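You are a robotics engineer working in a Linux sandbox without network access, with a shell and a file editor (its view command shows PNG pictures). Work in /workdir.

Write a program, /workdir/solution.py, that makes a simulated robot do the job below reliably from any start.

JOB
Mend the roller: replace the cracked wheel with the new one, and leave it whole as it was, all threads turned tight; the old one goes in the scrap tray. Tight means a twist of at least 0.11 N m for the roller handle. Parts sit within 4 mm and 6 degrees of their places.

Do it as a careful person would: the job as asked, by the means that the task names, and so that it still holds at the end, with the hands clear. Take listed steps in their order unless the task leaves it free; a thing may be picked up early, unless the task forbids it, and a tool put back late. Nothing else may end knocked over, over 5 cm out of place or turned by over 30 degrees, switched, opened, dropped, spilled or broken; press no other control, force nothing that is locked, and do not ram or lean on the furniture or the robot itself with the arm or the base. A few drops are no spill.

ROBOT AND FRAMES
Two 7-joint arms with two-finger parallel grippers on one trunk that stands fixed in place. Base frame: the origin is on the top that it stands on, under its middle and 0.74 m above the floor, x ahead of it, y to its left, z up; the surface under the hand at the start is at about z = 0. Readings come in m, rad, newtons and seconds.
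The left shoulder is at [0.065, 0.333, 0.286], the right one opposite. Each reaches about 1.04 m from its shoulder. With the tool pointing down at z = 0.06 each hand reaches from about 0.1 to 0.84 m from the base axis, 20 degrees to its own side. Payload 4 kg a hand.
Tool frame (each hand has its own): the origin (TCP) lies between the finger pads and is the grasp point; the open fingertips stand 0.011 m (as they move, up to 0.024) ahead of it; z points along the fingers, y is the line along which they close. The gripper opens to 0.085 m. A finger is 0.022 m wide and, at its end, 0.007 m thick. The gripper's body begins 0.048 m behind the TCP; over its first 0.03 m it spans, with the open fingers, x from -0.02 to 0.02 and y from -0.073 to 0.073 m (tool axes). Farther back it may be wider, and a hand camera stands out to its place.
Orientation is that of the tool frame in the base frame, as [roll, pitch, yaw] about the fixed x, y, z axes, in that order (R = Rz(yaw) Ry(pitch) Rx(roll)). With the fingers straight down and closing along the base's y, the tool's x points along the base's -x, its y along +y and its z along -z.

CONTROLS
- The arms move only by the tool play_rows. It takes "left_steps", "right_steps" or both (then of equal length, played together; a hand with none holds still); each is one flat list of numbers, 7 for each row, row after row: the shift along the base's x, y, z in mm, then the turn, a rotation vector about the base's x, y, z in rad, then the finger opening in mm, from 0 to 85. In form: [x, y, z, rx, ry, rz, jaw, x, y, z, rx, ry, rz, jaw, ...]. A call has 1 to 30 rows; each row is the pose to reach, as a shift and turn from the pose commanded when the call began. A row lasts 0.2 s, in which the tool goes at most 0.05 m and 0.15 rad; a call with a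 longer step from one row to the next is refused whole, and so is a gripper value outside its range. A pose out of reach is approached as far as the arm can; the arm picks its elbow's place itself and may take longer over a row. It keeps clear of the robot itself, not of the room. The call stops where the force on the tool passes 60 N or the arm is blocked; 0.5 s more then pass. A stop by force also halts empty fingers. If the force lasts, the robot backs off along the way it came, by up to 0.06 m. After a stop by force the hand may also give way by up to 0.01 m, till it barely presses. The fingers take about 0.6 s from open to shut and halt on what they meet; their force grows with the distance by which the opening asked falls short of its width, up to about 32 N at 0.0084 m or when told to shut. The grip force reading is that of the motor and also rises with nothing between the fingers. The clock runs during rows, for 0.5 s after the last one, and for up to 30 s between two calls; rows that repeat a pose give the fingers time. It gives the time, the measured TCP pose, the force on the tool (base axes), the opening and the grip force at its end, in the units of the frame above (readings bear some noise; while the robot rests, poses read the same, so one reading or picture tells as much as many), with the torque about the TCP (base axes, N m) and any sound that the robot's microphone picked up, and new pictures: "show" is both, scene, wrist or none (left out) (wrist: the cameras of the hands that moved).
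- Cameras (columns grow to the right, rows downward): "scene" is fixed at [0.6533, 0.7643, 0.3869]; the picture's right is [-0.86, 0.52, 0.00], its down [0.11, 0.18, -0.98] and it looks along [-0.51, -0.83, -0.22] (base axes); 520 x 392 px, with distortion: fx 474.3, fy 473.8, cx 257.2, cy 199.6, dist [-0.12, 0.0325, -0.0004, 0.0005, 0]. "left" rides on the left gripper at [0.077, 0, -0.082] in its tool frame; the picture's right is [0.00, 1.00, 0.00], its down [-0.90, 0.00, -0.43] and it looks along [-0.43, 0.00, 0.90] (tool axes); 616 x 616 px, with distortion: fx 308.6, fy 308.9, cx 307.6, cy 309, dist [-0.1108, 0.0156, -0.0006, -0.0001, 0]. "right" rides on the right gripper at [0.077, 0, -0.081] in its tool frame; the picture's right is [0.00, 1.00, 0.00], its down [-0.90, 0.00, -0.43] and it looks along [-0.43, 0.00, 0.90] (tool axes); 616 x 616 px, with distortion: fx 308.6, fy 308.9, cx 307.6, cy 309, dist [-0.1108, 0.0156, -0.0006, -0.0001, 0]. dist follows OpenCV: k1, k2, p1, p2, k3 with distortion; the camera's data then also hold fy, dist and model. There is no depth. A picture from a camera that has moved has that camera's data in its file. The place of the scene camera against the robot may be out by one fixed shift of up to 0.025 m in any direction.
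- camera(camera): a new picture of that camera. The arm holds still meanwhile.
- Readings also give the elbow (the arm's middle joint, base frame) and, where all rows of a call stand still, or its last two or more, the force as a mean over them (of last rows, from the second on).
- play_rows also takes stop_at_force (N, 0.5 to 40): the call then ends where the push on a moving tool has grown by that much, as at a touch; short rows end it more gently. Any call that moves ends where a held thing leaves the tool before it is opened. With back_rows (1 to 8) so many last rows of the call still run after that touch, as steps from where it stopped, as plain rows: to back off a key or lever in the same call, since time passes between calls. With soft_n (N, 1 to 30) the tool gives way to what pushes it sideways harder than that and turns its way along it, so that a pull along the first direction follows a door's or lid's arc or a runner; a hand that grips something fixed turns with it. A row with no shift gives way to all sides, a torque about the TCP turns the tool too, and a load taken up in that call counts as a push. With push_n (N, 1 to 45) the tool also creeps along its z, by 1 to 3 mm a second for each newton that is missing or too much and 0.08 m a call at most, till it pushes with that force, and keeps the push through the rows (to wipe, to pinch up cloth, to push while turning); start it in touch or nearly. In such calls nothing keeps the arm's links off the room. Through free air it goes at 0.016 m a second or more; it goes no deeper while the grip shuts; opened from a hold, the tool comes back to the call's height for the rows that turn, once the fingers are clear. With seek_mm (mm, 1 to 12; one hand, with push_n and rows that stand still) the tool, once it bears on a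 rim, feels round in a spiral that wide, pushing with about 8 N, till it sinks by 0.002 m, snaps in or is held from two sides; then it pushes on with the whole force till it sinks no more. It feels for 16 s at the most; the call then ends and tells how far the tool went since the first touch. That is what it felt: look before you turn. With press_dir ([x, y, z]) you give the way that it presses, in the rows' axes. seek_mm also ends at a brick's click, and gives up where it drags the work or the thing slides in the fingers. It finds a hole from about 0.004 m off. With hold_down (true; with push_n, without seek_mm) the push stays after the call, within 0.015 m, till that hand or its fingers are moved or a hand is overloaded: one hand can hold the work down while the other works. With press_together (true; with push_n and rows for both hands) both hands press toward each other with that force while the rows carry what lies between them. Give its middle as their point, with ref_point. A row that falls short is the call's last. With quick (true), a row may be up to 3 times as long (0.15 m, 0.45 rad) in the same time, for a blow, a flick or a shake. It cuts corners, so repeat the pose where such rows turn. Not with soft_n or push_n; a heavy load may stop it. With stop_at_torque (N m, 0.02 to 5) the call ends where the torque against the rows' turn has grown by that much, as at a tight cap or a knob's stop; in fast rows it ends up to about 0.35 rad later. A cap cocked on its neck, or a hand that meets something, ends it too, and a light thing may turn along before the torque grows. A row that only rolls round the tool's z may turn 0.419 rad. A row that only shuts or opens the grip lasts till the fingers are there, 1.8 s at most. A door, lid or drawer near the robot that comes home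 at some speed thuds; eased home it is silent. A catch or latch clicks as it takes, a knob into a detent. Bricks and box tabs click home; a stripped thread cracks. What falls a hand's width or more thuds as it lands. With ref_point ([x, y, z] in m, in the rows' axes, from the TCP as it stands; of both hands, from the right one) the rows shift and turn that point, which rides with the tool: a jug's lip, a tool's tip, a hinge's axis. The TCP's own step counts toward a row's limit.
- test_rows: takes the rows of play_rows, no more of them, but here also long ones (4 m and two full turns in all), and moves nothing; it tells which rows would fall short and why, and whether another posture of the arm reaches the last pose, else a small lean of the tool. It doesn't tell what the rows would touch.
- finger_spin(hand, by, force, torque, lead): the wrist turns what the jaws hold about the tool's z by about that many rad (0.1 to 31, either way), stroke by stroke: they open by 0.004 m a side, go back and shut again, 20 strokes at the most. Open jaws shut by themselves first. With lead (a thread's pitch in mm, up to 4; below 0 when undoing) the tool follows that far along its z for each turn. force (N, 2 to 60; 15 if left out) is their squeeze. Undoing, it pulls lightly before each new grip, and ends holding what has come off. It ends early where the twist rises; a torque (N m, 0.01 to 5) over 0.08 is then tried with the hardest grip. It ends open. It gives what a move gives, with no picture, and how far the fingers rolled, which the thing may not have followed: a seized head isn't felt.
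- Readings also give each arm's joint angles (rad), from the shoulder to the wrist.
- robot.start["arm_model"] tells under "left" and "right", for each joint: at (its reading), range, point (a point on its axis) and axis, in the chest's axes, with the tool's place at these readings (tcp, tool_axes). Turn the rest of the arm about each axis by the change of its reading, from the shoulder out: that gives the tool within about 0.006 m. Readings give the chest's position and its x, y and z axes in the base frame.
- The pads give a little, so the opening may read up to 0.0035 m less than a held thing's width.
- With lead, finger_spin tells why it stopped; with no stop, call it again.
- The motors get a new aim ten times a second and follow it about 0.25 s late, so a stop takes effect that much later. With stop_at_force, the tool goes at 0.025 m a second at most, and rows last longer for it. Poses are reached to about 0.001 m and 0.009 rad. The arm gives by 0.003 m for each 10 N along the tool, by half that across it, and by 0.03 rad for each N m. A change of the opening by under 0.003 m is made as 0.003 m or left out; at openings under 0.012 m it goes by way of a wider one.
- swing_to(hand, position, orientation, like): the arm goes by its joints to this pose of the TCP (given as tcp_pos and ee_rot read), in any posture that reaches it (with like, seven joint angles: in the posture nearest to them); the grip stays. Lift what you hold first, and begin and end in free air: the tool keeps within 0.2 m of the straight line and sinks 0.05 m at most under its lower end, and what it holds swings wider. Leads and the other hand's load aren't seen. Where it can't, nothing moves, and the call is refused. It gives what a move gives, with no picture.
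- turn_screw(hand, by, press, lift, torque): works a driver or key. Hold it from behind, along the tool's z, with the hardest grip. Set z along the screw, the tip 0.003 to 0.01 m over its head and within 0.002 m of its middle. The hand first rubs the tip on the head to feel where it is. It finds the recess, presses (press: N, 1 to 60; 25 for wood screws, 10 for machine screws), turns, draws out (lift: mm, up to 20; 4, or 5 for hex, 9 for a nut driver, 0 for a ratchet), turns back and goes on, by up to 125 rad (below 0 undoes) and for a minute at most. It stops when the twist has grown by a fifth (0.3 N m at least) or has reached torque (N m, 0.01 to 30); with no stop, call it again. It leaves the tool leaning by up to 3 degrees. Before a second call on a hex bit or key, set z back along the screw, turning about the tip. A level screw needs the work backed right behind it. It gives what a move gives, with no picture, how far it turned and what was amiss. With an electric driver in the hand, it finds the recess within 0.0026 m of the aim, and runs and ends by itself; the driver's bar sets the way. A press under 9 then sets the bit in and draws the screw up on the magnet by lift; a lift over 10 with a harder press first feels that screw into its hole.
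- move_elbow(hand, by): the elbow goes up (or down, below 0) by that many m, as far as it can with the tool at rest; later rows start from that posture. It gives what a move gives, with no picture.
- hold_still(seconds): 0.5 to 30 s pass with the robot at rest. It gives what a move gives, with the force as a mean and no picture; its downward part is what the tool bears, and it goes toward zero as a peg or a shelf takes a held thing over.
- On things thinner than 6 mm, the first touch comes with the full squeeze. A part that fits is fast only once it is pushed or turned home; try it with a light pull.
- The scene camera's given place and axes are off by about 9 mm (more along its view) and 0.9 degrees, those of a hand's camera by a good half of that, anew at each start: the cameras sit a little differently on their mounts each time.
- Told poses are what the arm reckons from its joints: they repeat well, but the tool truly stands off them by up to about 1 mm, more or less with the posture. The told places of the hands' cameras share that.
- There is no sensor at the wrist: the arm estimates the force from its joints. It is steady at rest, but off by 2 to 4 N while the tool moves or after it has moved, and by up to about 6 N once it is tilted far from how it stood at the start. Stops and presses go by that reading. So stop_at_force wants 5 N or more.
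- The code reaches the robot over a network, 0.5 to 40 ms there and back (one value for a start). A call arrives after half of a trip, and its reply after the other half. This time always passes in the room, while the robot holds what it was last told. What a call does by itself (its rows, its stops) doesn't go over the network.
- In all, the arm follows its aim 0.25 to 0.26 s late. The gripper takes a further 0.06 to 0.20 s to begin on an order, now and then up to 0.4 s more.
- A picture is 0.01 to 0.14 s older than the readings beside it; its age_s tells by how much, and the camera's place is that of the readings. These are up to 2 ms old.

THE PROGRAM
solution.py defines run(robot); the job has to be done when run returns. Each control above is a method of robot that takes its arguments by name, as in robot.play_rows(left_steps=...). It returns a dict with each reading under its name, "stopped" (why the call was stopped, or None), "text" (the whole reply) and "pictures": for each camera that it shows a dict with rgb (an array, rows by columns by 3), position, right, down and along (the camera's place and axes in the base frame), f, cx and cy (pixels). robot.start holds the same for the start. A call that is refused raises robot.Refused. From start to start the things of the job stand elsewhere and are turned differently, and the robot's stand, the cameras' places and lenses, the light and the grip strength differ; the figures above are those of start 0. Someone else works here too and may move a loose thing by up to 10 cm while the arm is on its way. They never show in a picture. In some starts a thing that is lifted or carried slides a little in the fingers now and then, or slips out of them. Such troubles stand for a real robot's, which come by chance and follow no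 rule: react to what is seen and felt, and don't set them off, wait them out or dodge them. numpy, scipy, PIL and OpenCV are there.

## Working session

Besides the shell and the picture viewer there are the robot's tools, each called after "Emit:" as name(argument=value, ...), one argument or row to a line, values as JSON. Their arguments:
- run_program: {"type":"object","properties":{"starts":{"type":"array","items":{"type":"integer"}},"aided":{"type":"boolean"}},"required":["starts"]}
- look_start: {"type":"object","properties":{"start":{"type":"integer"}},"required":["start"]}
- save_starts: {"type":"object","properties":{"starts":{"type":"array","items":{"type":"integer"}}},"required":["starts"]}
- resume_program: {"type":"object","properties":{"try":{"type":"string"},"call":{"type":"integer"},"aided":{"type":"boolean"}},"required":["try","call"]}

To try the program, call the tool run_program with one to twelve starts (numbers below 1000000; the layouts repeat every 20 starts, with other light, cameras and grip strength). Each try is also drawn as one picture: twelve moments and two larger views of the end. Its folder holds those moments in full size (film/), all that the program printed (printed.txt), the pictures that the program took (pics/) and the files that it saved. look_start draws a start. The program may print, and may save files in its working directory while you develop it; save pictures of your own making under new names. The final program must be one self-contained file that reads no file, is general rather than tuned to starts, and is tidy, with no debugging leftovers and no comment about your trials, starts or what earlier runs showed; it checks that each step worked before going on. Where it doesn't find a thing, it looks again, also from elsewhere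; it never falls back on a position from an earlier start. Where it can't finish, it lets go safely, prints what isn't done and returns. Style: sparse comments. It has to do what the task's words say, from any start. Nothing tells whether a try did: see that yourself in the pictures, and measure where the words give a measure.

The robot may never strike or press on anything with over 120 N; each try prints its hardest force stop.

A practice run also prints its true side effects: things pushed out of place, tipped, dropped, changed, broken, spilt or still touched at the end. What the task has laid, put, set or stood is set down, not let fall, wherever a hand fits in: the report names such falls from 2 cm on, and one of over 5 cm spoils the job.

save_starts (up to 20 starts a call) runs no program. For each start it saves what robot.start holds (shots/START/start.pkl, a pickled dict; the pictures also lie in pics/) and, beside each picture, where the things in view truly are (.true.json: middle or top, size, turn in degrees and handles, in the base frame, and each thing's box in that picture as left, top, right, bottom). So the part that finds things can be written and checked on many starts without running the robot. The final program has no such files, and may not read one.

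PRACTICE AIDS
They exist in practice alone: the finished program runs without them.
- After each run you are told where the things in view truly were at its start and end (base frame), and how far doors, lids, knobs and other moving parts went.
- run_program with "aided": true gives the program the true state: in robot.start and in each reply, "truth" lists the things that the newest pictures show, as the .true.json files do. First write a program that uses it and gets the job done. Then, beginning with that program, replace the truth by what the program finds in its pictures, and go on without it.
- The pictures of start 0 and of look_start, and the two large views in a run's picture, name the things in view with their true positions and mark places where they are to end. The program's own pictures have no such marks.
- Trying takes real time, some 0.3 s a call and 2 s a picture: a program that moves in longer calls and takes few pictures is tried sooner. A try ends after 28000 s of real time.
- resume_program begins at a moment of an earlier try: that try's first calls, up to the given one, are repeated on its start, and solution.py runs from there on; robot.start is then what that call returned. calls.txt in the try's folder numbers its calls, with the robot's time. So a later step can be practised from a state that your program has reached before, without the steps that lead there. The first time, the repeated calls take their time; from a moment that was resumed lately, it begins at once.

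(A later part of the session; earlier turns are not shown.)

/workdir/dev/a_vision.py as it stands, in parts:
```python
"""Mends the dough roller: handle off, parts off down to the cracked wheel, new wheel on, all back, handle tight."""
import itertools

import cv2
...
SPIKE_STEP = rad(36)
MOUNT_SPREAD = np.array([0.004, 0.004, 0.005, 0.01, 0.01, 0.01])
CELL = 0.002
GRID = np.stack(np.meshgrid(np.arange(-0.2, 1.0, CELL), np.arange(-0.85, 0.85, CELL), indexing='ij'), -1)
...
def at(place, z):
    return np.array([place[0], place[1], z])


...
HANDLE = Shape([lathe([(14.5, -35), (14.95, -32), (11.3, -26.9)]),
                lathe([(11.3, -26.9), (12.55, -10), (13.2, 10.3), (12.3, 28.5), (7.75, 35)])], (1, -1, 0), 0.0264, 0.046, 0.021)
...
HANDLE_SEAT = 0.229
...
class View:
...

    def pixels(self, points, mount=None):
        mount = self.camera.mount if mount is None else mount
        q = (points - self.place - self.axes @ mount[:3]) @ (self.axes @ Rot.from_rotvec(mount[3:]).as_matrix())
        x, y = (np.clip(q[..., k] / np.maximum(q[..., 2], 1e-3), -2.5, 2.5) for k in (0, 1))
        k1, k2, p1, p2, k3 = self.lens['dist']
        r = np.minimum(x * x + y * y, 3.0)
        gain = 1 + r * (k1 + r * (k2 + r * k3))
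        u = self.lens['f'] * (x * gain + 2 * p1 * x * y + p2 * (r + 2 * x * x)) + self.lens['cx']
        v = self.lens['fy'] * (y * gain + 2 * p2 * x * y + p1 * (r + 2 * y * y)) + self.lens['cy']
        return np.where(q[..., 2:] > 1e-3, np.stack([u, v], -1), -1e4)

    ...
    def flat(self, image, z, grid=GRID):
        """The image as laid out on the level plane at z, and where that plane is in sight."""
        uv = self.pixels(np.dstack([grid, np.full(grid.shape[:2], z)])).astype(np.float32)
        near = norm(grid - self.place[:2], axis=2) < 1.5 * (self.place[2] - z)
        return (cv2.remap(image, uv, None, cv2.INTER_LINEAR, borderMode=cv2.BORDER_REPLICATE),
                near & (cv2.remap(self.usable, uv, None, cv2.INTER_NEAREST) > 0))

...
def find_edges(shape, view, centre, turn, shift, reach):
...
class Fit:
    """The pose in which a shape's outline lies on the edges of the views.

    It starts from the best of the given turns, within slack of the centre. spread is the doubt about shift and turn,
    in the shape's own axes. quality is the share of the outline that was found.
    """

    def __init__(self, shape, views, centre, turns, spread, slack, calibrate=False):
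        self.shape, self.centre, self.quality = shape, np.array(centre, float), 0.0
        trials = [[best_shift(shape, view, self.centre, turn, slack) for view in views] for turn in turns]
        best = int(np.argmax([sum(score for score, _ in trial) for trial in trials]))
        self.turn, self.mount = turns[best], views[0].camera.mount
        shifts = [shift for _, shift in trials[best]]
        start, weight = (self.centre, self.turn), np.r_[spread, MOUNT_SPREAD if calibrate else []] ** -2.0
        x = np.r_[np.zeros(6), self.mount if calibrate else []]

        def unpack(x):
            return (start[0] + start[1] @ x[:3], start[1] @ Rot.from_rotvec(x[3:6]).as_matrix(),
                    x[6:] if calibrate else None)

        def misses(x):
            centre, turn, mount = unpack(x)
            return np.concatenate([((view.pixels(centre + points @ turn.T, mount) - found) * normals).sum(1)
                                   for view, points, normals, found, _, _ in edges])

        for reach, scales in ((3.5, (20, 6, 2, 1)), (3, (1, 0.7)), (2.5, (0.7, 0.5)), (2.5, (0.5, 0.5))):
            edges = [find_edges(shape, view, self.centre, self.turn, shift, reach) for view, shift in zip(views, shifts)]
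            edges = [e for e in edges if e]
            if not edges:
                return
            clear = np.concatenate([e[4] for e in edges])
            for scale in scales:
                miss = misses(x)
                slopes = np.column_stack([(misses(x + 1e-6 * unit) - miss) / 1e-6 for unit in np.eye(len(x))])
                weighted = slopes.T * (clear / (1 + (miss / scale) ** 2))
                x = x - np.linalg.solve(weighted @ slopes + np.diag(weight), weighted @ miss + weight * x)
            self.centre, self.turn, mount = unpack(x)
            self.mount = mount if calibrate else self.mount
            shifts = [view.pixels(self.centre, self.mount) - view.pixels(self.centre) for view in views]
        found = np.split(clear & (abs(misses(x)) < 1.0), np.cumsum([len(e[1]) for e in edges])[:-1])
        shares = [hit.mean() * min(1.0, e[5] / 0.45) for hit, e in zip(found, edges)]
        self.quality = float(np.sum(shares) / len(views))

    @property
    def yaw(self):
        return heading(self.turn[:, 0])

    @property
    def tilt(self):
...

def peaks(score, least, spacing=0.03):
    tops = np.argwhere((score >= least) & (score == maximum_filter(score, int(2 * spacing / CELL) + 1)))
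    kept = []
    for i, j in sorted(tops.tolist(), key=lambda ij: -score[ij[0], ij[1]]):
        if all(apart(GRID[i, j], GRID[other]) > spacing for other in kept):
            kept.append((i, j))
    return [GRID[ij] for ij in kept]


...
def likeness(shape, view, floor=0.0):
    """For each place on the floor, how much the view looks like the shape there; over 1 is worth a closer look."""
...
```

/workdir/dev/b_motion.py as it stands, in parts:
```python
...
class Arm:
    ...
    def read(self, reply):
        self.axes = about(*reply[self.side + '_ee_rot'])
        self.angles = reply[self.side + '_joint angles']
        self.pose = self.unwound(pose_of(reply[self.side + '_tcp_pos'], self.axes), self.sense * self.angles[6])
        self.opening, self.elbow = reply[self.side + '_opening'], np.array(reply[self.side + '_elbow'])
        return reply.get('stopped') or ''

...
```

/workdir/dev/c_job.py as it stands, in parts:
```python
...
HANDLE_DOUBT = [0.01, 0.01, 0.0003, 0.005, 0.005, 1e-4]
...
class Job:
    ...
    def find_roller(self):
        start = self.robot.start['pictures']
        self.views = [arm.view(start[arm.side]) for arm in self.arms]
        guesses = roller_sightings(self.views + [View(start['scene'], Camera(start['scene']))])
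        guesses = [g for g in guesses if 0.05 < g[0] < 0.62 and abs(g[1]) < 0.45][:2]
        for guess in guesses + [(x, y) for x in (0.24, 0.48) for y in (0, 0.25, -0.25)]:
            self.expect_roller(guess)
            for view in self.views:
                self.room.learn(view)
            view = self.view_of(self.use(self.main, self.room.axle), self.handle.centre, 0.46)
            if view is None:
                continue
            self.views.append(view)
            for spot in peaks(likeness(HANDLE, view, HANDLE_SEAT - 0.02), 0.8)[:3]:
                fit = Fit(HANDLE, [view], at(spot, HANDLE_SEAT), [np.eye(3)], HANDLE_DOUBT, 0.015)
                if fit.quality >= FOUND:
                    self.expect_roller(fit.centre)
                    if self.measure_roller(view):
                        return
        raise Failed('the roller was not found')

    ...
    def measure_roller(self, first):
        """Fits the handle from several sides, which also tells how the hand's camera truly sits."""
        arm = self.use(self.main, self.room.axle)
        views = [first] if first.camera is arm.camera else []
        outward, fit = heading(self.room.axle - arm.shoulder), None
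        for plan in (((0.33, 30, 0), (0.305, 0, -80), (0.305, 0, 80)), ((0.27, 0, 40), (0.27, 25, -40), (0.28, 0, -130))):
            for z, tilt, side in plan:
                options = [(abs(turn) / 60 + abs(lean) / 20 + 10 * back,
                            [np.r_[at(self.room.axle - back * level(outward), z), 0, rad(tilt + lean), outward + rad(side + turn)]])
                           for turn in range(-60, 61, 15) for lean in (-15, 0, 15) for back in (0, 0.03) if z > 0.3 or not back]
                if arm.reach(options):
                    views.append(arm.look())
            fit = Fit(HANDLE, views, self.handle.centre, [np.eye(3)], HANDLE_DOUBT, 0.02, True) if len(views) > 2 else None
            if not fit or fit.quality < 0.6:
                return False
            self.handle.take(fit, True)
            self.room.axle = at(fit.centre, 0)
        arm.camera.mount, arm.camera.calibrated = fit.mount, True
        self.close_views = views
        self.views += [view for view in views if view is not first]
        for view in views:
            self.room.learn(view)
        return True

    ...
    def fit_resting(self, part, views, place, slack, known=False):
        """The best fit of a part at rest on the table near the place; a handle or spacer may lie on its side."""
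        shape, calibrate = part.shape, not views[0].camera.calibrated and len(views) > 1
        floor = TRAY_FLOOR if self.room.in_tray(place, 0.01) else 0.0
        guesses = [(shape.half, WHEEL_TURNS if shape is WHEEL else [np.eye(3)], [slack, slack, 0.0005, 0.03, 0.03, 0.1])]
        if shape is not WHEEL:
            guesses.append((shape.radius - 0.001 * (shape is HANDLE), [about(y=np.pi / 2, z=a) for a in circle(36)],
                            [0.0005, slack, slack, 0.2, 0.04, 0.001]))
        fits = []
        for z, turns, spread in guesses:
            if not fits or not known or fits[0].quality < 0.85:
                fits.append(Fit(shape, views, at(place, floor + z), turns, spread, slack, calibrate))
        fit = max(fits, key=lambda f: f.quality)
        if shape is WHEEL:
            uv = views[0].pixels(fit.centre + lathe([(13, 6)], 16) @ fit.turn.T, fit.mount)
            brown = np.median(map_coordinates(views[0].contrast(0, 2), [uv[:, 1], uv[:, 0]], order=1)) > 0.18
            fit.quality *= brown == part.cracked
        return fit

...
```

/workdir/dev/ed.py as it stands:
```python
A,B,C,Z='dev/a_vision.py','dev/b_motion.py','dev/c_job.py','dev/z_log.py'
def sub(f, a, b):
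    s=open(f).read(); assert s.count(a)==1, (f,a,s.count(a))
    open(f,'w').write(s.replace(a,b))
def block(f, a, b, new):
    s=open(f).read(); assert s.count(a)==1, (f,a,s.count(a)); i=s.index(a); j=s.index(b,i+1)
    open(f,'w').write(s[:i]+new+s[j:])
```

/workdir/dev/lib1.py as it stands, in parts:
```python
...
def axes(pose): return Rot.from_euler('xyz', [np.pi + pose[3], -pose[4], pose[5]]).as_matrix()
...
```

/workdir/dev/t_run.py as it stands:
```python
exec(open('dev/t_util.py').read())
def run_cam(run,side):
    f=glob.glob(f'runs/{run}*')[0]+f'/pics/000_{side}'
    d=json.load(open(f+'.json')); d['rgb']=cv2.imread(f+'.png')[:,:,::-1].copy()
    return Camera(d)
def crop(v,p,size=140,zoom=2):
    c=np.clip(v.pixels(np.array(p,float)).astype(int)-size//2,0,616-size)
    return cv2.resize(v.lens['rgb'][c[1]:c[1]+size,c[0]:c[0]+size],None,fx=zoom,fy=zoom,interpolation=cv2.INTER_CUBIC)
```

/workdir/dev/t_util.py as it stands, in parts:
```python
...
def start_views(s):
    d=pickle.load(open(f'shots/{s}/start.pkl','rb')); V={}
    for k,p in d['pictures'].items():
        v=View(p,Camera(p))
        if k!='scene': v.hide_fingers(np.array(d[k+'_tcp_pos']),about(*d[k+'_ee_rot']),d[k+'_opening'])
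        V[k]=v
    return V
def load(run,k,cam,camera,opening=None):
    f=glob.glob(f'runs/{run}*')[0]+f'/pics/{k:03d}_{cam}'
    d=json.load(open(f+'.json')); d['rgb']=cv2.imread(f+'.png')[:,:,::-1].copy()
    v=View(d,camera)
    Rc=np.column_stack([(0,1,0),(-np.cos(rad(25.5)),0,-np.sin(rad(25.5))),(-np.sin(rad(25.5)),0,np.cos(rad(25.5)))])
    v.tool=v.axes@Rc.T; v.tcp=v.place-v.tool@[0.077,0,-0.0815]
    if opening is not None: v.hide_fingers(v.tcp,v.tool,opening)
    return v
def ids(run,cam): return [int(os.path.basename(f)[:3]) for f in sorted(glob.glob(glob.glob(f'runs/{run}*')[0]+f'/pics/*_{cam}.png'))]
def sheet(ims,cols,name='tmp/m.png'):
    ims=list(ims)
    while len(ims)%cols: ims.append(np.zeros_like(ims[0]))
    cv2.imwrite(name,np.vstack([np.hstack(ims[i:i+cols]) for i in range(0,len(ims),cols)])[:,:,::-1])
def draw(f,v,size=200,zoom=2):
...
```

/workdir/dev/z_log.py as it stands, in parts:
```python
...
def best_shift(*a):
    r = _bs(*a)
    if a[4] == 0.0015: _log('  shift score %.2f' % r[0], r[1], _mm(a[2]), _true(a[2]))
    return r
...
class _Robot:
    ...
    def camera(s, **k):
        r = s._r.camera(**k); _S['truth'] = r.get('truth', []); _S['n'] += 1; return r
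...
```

```bash
cd /workdir; head -40 runs/012_start25/log.txt | cut -c1-200; ls runs/012_start25/pics | grep png | tr '\n' ' '; echo; head -30 runs/012_start28/log.txt | cut -c1-200; grep -h "roller True" runs/012_*/log.txt
```

```text
   4.0   reach l 114 c=1.03 [271.5, 698.7, 420.1] [0.2, 0.1, 197.7] q=[-0.4, 0.4, 1.0, 1.2, -0.3, 1.7, -2.1]
   7.0   reach r 168 c=0.80 [244.1, 213.9, 360.8] [0.2, 15.2, 120.1] q=[1.2, 0.5, 0.1, 1.0, -0.3, 1.5, 1.0]
  14.2   reach r 114 c=0.97 [364.6, -443.0, 419.8] [-0.1, -0.2, 117.5] q=[0.4, 0.0, 0.7, 1.5, -0.0, 1.6, 2.4]
  21.7   reach l 192 c=1.01 [301.0, -35.2, 361.5] [-0.0, 15.0, 0.0] q=[0.9, 0.2, -0.3, 1.5, 0.3, 1.4, -1.3]
  25.4   reach l 192 c=0.75 [194.2, 26.6, 361.0] [-0.2, 15.2, -30.3] q=[0.9, -0.1, -0.4, 1.8, 0.1, 1.2, -0.8]
  33.2   reach l 114 c=0.98 [204.7, 730.4, 420.0] [-0.1, 0.1, -67.2] q=[1.1, -0.7, 1.5, 1.2, 0.7, 1.9, 1.8]
  39.1   reach r 168 c=0.72 [266.7, 203.6, 361.9] [0.1, 15.2, 119.8] q=[1.2, 0.5, 0.2, 1.0, -0.3, 1.5, 1.1]
  47.5   reach r 114 c=1.71 [269.7, -578.5, 419.9] [0.1, -0.2, 87.6] q=[1.0, -0.4, 1.3, 1.5, 0.4, 1.7, 1.9]
  55.1   reach l 168 c=0.71 [213.4, -203.8, 361.5] [0.1, 14.9, -60.0] q=[1.0, 0.5, -0.6, 1.2, 0.4, 1.3, -0.5]
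  63.3   reach l 114 c=0.79 [338.6, 494.5, 420.9] [-0.3, -0.0, -107.5] q=[-0.1, 0.0, 0.4, 1.5, -0.0, 1.7, 2.4]
  68.1   reach r 186 c=0.73 [479.9, -52.8, 361.0] [0.1, 15.0, 89.6] q=[1.0, 0.5, 1.0, 1.3, -0.7, 1.6, 1.5]
  73.2   reach r 114 c=0.69 [484.0, -334.0, 419.2] [0.2, 0.2, 137.7] q=[0.6, 0.3, 0.9, 1.2, -0.3, 1.7, 2.7]
  76.0   reach l 168 c=0.79 [453.7, 295.3, 360.6] [0.3, 15.1, -60.3] q=[0.1, 0.1, 0.2, 1.6, -0.3, 1.3, 1.2]
  76.7 MEASURE_ROLLER ['']
  81.3   reach l 114 c=0.95 [205.1, 729.9, 420.1] [-0.3, 0.2, -67.6] q=[-0.7, 0.3, 0.7, 1.2, -0.2, 1.7, 2.6]
  87.3   reach r 54 c=0.08 [193.7, 254.0, 329.3] [-0.1, 29.8, 77.5] q=[1.9, 0.4, 0.7, 1.5, -0.4, 0.8, 0.4]
  91.5   reach r 54 c=0.18 [192.7, 253.2, 305.9] [0.1, -0.0, -2.3] q=[1.7, 0.8, 1.0, 0.8, -0.7, 1.7, -1.1]
  98.1   reach r 54 c=0.31 [194.3, 253.6, 304.8] [0.4, -0.0, 157.2] q=[1.5, 0.8, 0.4, 0.8, -0.3, 1.7, 1.5]
 101.8   reach r 27 c=0.33 [198.4, 250.3, 269.4] [0.1, 0.1, 102.8] q=[1.6, 0.8, 0.7, 0.9, -0.4, 1.6, 0.7]
 105.5   reach r 27 c=0.10 [198.3, 250.3, 269.9] [0.1, 24.9, 37.3] q=[2.1, 0.7, 1.1, 1.4, -0.4, 1.0, -0.4]
 110.0   reach r 27 c=0.61 [198.6, 250.4, 280.4] [-0.4, -0.2, -52.8] q=[1.7, 0.9, 1.1, 0.9, -0.8, 1.7, -1.9]
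 110.7   roller False right [198.4, 250.3, 229.0] [0.0, 0.0, 0.0, 0.0, 0.0, 0.0] q=0.53
 117.2   reach r 168 c=0.75 [433.6, -224.2, 360.1] [0.4, 14.9, -29.8] q=[1.7, 0.1, 1.4, 1.7, 0.1, 1.2, -0.8]
 117.9 WITHDRAW []
 123.8   reach r 114 c=2.26 [427.7, -543.1, 420.0] [-0.1, 0.1, 107.5] q=[1.8, -0.7, 1.5, 1.2, 0.7, 1.9, 1.8]
000_left.png 000_right.png 000_scene.png 007_right.png 017_left.png 022_left.png 032_right.png 042_left.png 051_right.png 058_left.png 067_right.png 072_right.png 078_right.png 083_right.png 087_right.png 092_right.png 097_right.png 
   4.0   reach l 114 c=0.78 [362.8, 445.2, 419.7] [0.2, -0.1, -117.5] q=[-0.2, 0.0, 0.2, 1.5, -0.0, 1.6, 2.4]
   9.0   reach r 198 c=0.87 [459.2, -104.2, 360.4] [-0.1, 15.1, 60.0] q=[0.6, 0.2, 0.2, 1.5, -0.2, 1.2, 0.7]
  14.1   reach r 198 c=0.70 [73.9, 166.4, 361.0] [-0.1, 15.0, 60.0] q=[1.5, 0.3, -0.2, 1.4, 0.2, 1.3, -0.7]
  21.8   reach r 114 c=0.84 [476.4, -406.8, 419.7] [0.0, 0.2, 127.6] q=[0.3, 0.3, 0.7, 1.2, -0.2, 1.7, 2.6]
  25.4   reach l 192 c=0.74 [239.6, 52.2, 361.5] [-0.2, 15.0, -90.0] q=[0.2, -0.1, -0.5, 1.8, -0.3, 1.3, 0.9]
  31.0   ! l stopped in row 17 (left hand): the arm was blocked (forearm on something outside); the commanded pose is now the measured one [] [438.4, 438.2, 420.8] [0.1, 1.5, -115.8] o=85.2 f [-0.4, 1
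  32.1   ! l stopped in row 3 (left hand): the arm was blocked (forearm on something outside); the commanded pose is now the measured one [] [427.7, 436.6, 419.2] [0.1, 1.9, -115.2] o=85.2 f [-0.6, -1
  33.3   ! l stopped in row 4 (left hand): the arm was blocked (forearm on something outside); the commanded pose is now the measured one [] [417.8, 434.3, 417.4] [0.1, 2.3, -115.5] o=85.2 f [-0.9, -0
  46.9   ! l stopped in row 16 (left hand): the arm was blocked (forearm on something outside); the commanded pose is now the measured one [] [400.3, 427.0, 423.3] [-2.4, 1.5, -28.7] o=85.2 f [-1.0, 0
  48.2   ! l stopped in row 4 (left hand): the arm was blocked (forearm on something outside); the commanded pose is now the measured one [] [381.3, 430.1, 421.8] [-2.6, 1.5, -39.1] o=85.2 f [-0.2, 1.
  52.0   ! l stopped in row 17 (left hand): the arm was blocked (hand on something outside); the commanded pose is now the measured one [] [378.6, 415.5, 423.9] [-0.3, 1.8, 50.7] o=85.2 f [-1.8, -0.8,
  55.8   reach l 114 c=2.55 [475.9, 407.2, 419.9] [-2.1, -1.3, 148.9] q=[-0.0, 0.2, 0.2, 1.2, -0.0, 1.6, -2.4]
  61.8   reach r 168 c=0.73 [266.5, 204.3, 359.7] [0.1, 15.3, 119.8] q=[1.2, 0.5, 0.3, 1.0, -0.4, 1.5, 1.1]
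  70.5   reach r 114 c=1.78 [457.6, -478.5, 419.9] [0.0, -0.1, 117.4] q=[0.2, 0.3, 0.8, 1.2, -0.2, 1.7, 2.6]
  77.6   reach l 168 c=0.96 [194.6, -222.5, 362.1] [-0.1, 14.9, -29.7] q=[1.1, 0.6, -0.6, 1.0, 0.6, 1.5, -1.2]
  85.6   reach l 114 c=0.94 [364.1, 444.0, 420.1] [-0.2, -0.0, -117.5] q=[-0.1, 0.0, 0.2, 1.5, -0.0, 1.6, 2.4]
  90.4   reach r 186 c=0.77 [480.6, -53.4, 361.3] [-0.4, 14.9, 90.2] q=[0.9, 0.4, 0.7, 1.3, -0.5, 1.5, 1.4]
  95.6   reach r 114 c=0.69 [482.7, -335.0, 420.4] [0.1, 0.2, 137.1] q=[0.4, 0.3, 0.7, 1.2, -0.2, 1.7, 2.6]
  98.4   reach l 168 c=0.81 [453.2, 295.9, 360.5] [0.3, 14.9, -60.1] q=[0.0, 0.1, 0.1, 1.6, -0.3, 1.3, 1.2]
 104.0   reach r 168 c=0.84 [453.3, -295.5, 360.4] [0.3, 14.8, 60.4] q=[0.6, 0.1, 0.9, 1.6, -0.4, 1.4, 1.3]
 104.8 MEASURE_ROLLER ['']
 107.8   reach l 114 c=0.77 [362.9, 444.1, 420.5] [0.0, -0.2, -117.1] q=[-0.2, 0.0, 0.2, 1.5, -0.0, 1.6, 2.4]
 110.4   reach r 54 c=0.04 [498.1, -60.2, 329.8] [0.0, 30.0, 31.9] q=[1.1, 0.2, 0.7, 1.8, -0.2, 0.7, 0.2]
 114.5   reach r 54 c=0.18 [498.5, -59.3, 304.5] [-0.1, 0.3, -47.7] q=[1.1, 0.6, 1.0, 1.2, -0.5, 1.5, -1.0]
 121.2   reach r 54 c=0.29 [498.6, -59.7, 304.7] [0.0, -0.2, 111.9] q=[0.7, 0.5, 0.3, 1.2, -0.1, 1.4, 1.5]
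 124.3   reach r 27 c=0.06 [499.4, -51.9, 269.6] [0.3, 0.3, 72.4] q=[0.8, 0.5, 0.5, 1.3, -0.2, 1.4, 0.9]
 128.4   reach r 27 c=0.12 [499.4, -51.9, 269.9] [-0.0, 25.0, -7.6] q=[1.4, 0.5, 1.0, 1.7, -0.1, 0.8, -0.6]
 133.0   reach r 27 c=0.63 [499.7, -51.9, 279.8] [-0.3, 0.1, -97.8] q=[1.1, 0.7, 1.2, 1.3, -0.7, 1.6, -1.8]
 133.7   roller False right [499.4, -52.0, 228.9] [0.0, 0.0, 0.0, 0.0, 0.0, 0.0] q=0.51
 133.7 WITHDRAW []
  33.4   roller True left [198.6, -49.5, 229.0] [0.1, 0.79, 11.65, 0.52, 0.41, 0.7] q=0.62
  32.9   roller True left [197.0, -49.6, 229.3] [1.22, 1.69, -8.33, -0.67, 0.08, 0.09] q=0.77
  33.1   roller True left [197.3, -49.4, 229.4] [-1.94, 6.72, 6.44, -0.22, -0.26, -0.28] q=0.90
  34.8   roller True right [500.3, -52.4, 229.4] [-0.9, -6.41, -8.83, 0.24, 0.81, -0.67] q=0.96
  35.0   roller True right [500.5, -51.2, 229.3] [-1.31, -1.56, -2.53, 0.21, 0.05, 0.07] q=0.98
  33.5   roller True left [198.5, -49.5, 229.5] [-3.68, -1.0, -0.4, -1.13, -0.31, -0.9] q=0.98
  33.3   roller True right [199.2, 52.2, 229.1] [3.54, 4.73, -3.36, 0.86, -0.2, -1.02] q=0.87
  35.5   roller True right [498.8, -51.2, 229.0] [6.56, 3.67, -7.04, 0.25, 1.21, 0.34] q=0.68
  42.9   roller True right [199.1, 299.6, 229.1] [0.97, -1.46, -8.25, -0.23, 1.24, 0.09] q=0.86
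  30.1   roller True right [198.4, 199.4, 228.9] [-2.63, -3.55, -11.99, 0.27, -0.75, 0.62] q=0.66
```

```bash
cd /workdir; cp -r dev dev_bak_012; cat > tmp/ed1.py <<'EOF'
exec(open('dev/ed.py').read())
sub(A,"import itertools\n","import copy\nimport itertools\n")
sub(A,"MOUNT_SPREAD = np.array([0.004, 0.004, 0.005, 0.01, 0.01, 0.01])","MOUNT_SPREAD = np.array([0.004, 0.004, 0.008, 0.01, 0.01, 0.01])")
sub(A,'''    def pixels(self, points, mount=None):
''','''    def mounted(self, mount):
        view = copy.copy(self)
        view.camera = copy.copy(self.camera)
        view.camera.mount = mount
        return view

    def pixels(self, points, mount=None):
''')
block(A,'''    It starts from the best of the given turns''','''        found = np.split(''','''    It starts from the best of the given turns, within slack of the centre. spread is the doubt about shift and turn,
    in the shape's own axes. A given mount is fitted too. quality is the share of the outline that was found.
    """

    def __init__(self, shape, views, centre, turns, spread, slack, mount=None):
        calibrate = mount is not None
        self.shape, self.centre, self.quality = shape, np.array(centre, float), 0.0
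        self.mount = mount if calibrate else views[0].camera.mount
        trials = [[best_shift(shape, view.mounted(self.mount), self.centre, turn, slack) for view in views] for turn in turns]
        best = int(np.argmax([sum(score for score, _ in trial) for trial in trials]))
        self.turn, shifts = turns[best], [shift for _, shift in trials[best]]
        start, weight = (self.centre, self.turn), np.r_[spread, MOUNT_SPREAD if calibrate else []] ** -2.0
        x = np.r_[np.zeros(6), self.mount if calibrate else []]

        def unpack(x):
            return (start[0] + start[1] @ x[:3], start[1] @ Rot.from_rotvec(x[3:6]).as_matrix(),
                    x[6:] if calibrate else self.mount)

        def misses(x):
            centre, turn, mount = unpack(x)
            return np.concatenate([((view.pixels(centre + points @ turn.T, mount) - found) * normals).sum(1)
                                   for view, points, normals, found, _, _ in edges])

        for reach, scales in ((3.5, (20, 6, 2, 1)), (3, (1, 0.7)), (2.5, (0.7, 0.5)), (2.5, (0.5, 0.5))):
            edges = [find_edges(shape, view.mounted(self.mount), self.centre, self.turn, shift, reach)
                     for view, shift in zip(views, shifts)]
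            edges = [e for e in edges if e]
            if not edges:
                return
            clear = np.concatenate([e[4] for e in edges])
            for scale in scales:
                miss = misses(x)
                slopes = np.column_stack([(misses(x + 1e-6 * unit) - miss) / 1e-6 for unit in np.eye(len(x))])
                weighted = slopes.T * (clear / (1 + (miss / scale) ** 2))
                x = x - np.linalg.solve(weighted @ slopes + np.diag(weight), weighted @ miss + weight * x)
            self.centre, self.turn, self.mount = unpack(x)
            shifts = np.zeros((len(views), 2))
''')
sub(A,'''def peaks(score''','''def fit_with_mount(shape, views, centre, turns, spread, slack):
    """A fit that also finds how the camera sits, tried from several depths since those change the outline's size."""
    first = max((Fit(shape, views, centre, turns, spread, slack, np.r_[0, 0, depth, 0, 0, 0])
                 for depth in (0, -0.008, 0.008, -0.016, 0.016)), key=lambda fit: fit.quality)
    second = Fit(shape, views, at(first.centre, centre[2]), [first.turn], spread, 0.003, first.mount)
    return max(first, second, key=lambda fit: fit.quality)


def peaks(score''')
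sub(C,"fit = Fit(HANDLE, [view], at(spot, HANDLE_SEAT), [np.eye(3)], HANDLE_DOUBT, 0.015)","fit = fit_with_mount(HANDLE, [view], at(spot, HANDLE_SEAT), [np.eye(3)], HANDLE_DOUBT, 0.015)")
sub(C,'''            fit = Fit(HANDLE, views, self.handle.centre, [np.eye(3)], HANDLE_DOUBT, 0.02, True) if len(views) > 2 else None
''','''            fit = fit_with_mount(HANDLE, views, self.handle.centre, [np.eye(3)], HANDLE_DOUBT, 0.02) if len(views) > 2 else None
''')
sub(C,"shape, calibrate = part.shape, not views[0].camera.calibrated and len(views) > 1","shape, fitted = part.shape, Fit if views[0].camera.calibrated or len(views) == 1 else fit_with_mount")
sub(C,"fits.append(Fit(shape, views, at(place, floor + z), turns, spread, slack, calibrate))","fits.append(fitted(shape, views, at(place, floor + z), turns, spread, slack))")
EOF
python3 tmp/ed1.py
cat > tmp/t1.py <<'EOF'
exec(open('dev/t_run.py').read())
HD=[0.01, 0.01, 0.0003, 0.005, 0.005, 1e-4]
def tr(run):
    for f in sorted(glob.glob(glob.glob(f'runs/{run}*')[0]+'/pics/*.true.json')):
        for t in json.load(open(f))['things']:
            if t['name']=='roller handle' and 'centre' in t: return np.array(t['centre'])
ims=[]
for run,side,first,rest in [('012_start25','right',7,[72,78,83,87,92,97]),('012_start28','right',7,None),('012_start21','left',None,None),('012_start22','left',None,None),('012_start34','right',None,None),('012_start36','right',None,None),('012_start35','right',None,None),('012_start32','right',None,None)]:
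    I=ids(run,side); cam=run_cam(run,side)
    if first is None: first=I[1]; rest=I[2:8]
    if rest is None: rest=I[-6:]
    V=[load(run,k,side,cam,0.085) for k in [first]+rest]
    c=at(V[-2].tcp,0.229)
    t=time.time()
    sp=peaks(likeness(HANDLE,V[0],0.209),0.8)
    f=fit_with_mount(HANDLE,V[:1],at(sp[0],0.229),[np.eye(3)],HD,0.015); print(run,'1',np.round(f.centre*1e3,1),np.round(f.mount*1e3,1),'%.2f'%f.quality, '%.1fs'%(time.time()-t)); t=time.time()
    ims.append(draw(f,V[0],140,2))
    f=fit_with_mount(HANDLE,V[:4],at(f.centre,0.229),[np.eye(3)],HD,0.02); print(run,'4',np.round(f.centre*1e3,1),np.round(f.mount*1e3,1),'%.2f'%f.quality, '%.1fs'%(time.time()-t)); t=time.time()
    f=fit_with_mount(HANDLE,V,f.centre,[np.eye(3)],HD,0.02); print(run,'7',np.round(f.centre*1e3,1),np.round(f.mount*1e3,1),'%.2f'%f.quality, '%.1fs'%(time.time()-t), tr(run))
    ims.append(draw(f,V[-1],280,1))
sheet(ims,4)
EOF
python3 tmp/t1.py
```

```text
012_start25 1 [205.1 251.8 229. ] [ -1.4   0.2 -15.3   3.1   1.    0.2] 1.00 0.4s
012_start25 4 [198.5 250.2 229. ] [ -8.2  -2.7 -13.    0.9   0.3   1.7] 0.96 1.2s
012_start25 7 [198.4 250.1 228.9] [ -8.5  -2.7 -12.9   1.    1.9   2.1] 0.84 2.0s None
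012_start28 1 [496.6 -50.6 229. ] [ -1.1   1.6 -14.7  -6.9  -4.2  -0.9] 1.00 0.4s
012_start28 4 [499.3 -52.  228.9] [  1.8   0.9 -14.1  -8.   -3.2  -0.5] 0.99 1.0s
012_start28 7 [499.4 -52.1 228.7] [  1.7   0.9 -13.6  -7.9  -2.4  -0.9] 0.98 2.1s None
012_start21 1 [197.2 -51.4 229. ] [ 1.1 -1.5  9.2  1.3  1.2  0.2] 1.00 0.2s
012_start21 4 [198.6 -49.4 229. ] [ 0.1 -0.4 12.2 -0.8  4.1  7. ] 1.00 0.6s
012_start21 7 [198.6 -49.5 229.2] [ 0.   0.4 12.6  3.4  4.7  8.4] 0.99 1.5s None
012_start22 1 [194.5 -53.5 229. ] [  1.1  -0.2 -12.6   1.    1.5   0.4] 1.00 0.3s
012_start22 4 [196.7 -49.8 229. ] [ 1.5  1.6 -9.2 -6.4  0.2 -1.9] 0.96 0.8s
012_start22 7 [197.  -49.6 229.2] [ 1.1  1.9 -8.5 -5.6  1.3  1.4] 0.93 1.7s None
012_start34 1 [491.  -45.1 229. ] [-1.3  1.7 -9.1 -0.8  5.6  0.7] 1.00 0.3s
012_start34 4 [498.9 -51.3 229. ] [ 6.4  3.  -7.3 -0.2 13.   3.2] 0.99 0.7s
012_start34 7 [498.8 -51.3 228.9] [ 6.8  3.7 -7.   2.2 10.9  4. ] 0.99 1.6s None
012_start36 1 [203.3 196.6 229. ] [ -1.5   0.2 -12.5  -2.2   1.1   0.3] 1.00 0.3s
012_start36 4 [198.4 199.3 228.9] [ -2.8  -3.5 -12.5   2.8  -6.8   4.6] 0.97 0.6s
012_start36 7 [198.4 199.4 228.8] [ -2.6  -3.8 -12.3   1.4  -7.7   4.3] 0.96 1.4s None
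012_start35 1 [195.  299.1 229. ] [-1.4 -0.  -9.2 -1.4  4.7 -0.2] 1.00 0.3s
012_start35 4 [199.2 299.7 229.1] [ 1.2 -1.3 -8.5 -1.3 11.5  2.4] 0.97 0.9s
012_start35 7 [199.1 299.6 229.2] [ 0.9 -1.3 -8.3 -1.6 12.9 -0.4] 0.92 1.9s None
012_start32 1 [193.6  52.8 229. ] [-1.4  0.2 -3.5  4.  -2.5 -0.4] 1.00 0.2s
012_start32 4 [199.2  52.1 229. ] [ 3.3  4.4 -3.7  6.9 -0.9 -8.8] 0.99 0.7s
012_start32 7 [199.2  52.2 229.1] [ 3.6  5.  -3.5  9.9 -2.5 -8.9] 0.98 1.3s None
```

View /workdir/tmp/m.png

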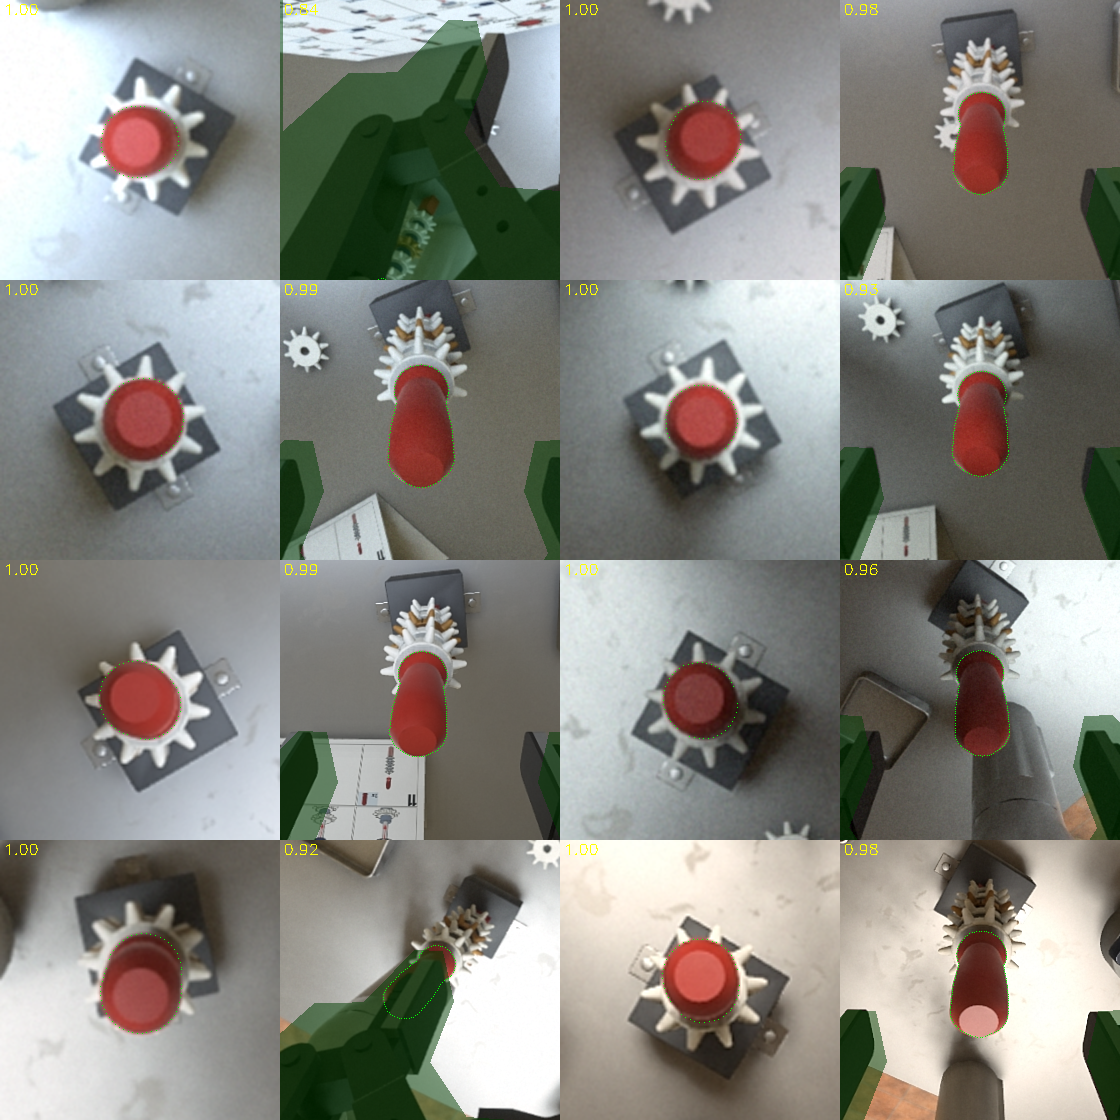

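```bash
cd /workdir; python3 - <<'EOF'
exec(open('dev/ed.py').read())
sub(A,"0.004, 0.004, 0.008, 0.01","0.005, 0.005, 0.01, 0.01")
sub(A,"for depth in (0, -0.008, 0.008, -0.016, 0.016))","for depth in np.arange(-3, 4) * 0.008)")
EOF
python3 - <<'EOF'
import cv2,glob,numpy as np
ims=[]
for s in (6,7,8,14,0,12):
    r=[]
    for c in ('scene','left','right'):
        im=cv2.imread(glob.glob(f'shots/{s}/pics/*_{c}.png')[0]); im=cv2.resize(im,(int(im.shape[1]*230/im.shape[0]),230),interpolation=cv2.INTER_AREA); r.append(im)
    im=np.hstack(r); cv2.putText(im,str(s),(3,16),0,0.6,(0,255,255),2); ims.append(im)
cv2.imwrite('tmp/m.png',np.vstack([np.hstack(ims[i:i+2]) for i in range(0,6,2)]))
EOF
ls runs/012_start28 runs/012_start28/film
```

```text
runs/012_start28:
calls.txt
dump.pkl
film
film.png
log.txt
pics
printed.txt
room.png
solution.py

runs/012_start28/film:
00_0s.png
01_14s.png
02_26s.png
03_32s.png
04_47s.png
05_61s.png
06_76s.png
07_90s.png
08_104s.png
09_110s.png
10_128s.png
11_140s.png
```

View /workdir/tmp/m.png

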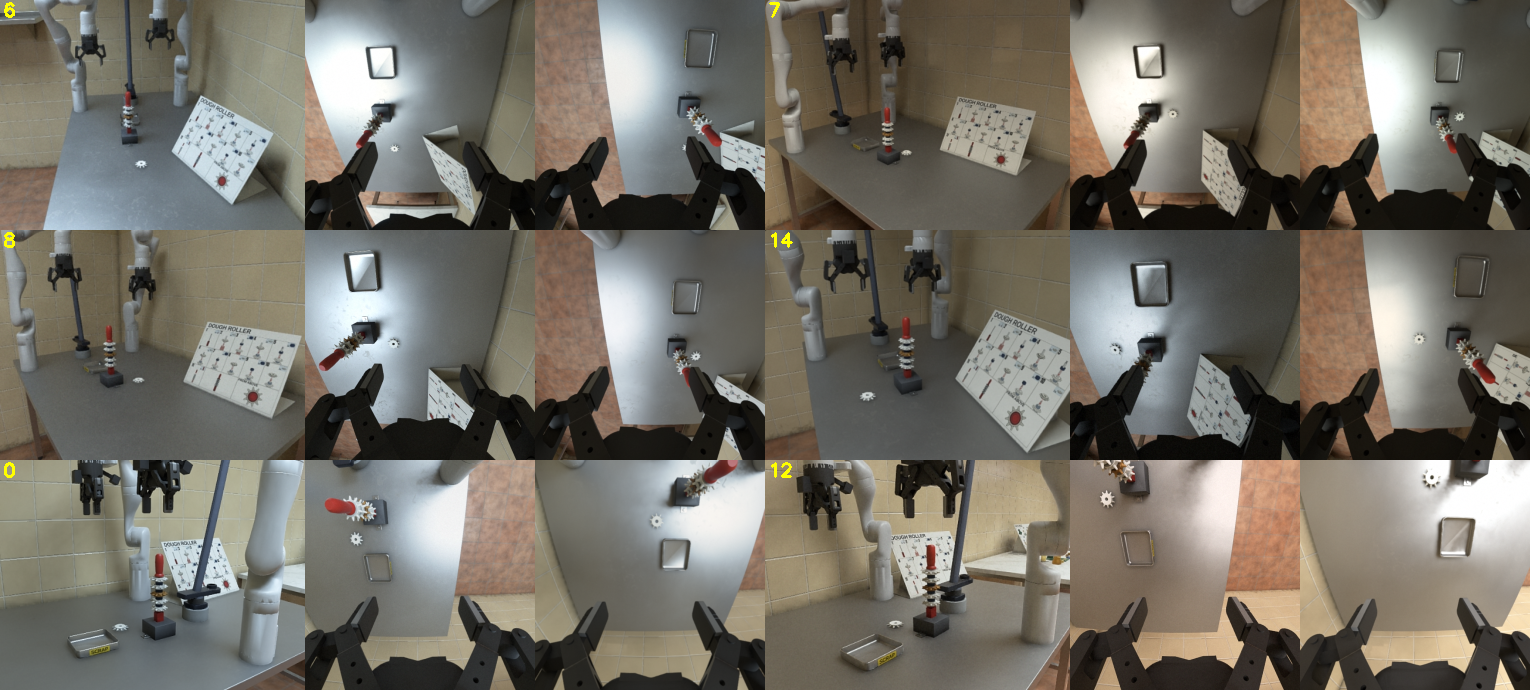

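```bash
cd /workdir; cat > tmp/t2.py <<'EOF'
exec(open('dev/t_run.py').read())
ims=[]
for s in (6,8,0,12,3,5,15,17):
    V=start_views(s); out=np.zeros(GRID.shape[:2]+(3,),np.float32); n=np.zeros(GRID.shape[:2])
    for k in ('left','right'):
        im,seen=V[k].flat(V[k].rgb,0.0); out+=im*seen[...,None]; n+=seen
    out=np.uint8(np.clip(out/np.maximum(n,1)[...,None],0,255))
    for y in np.arange(-0.8,0.81,0.1): out[::4,int(round((y+0.85)/CELL))]=(0,255,0) if abs(abs(y)-0.5)<0.01 else (0,0,255)
    for x in np.arange(-0.1,0.95,0.1): out[int(round((x+0.2)/CELL)),::4]=(0,255,0) if abs(x-0.7)<0.01 or abs(x)<0.01 else (0,0,255)
    out=cv2.resize(out[::-1,::-1],None,fx=0.6,fy=0.6,interpolation=cv2.INTER_AREA); cv2.putText(out,str(s),(3,16),0,0.6,(0,255,255),2); ims.append(out)
sheet(ims,3)
EOF
python3 tmp/t2.py
```

```text
(no output)
```

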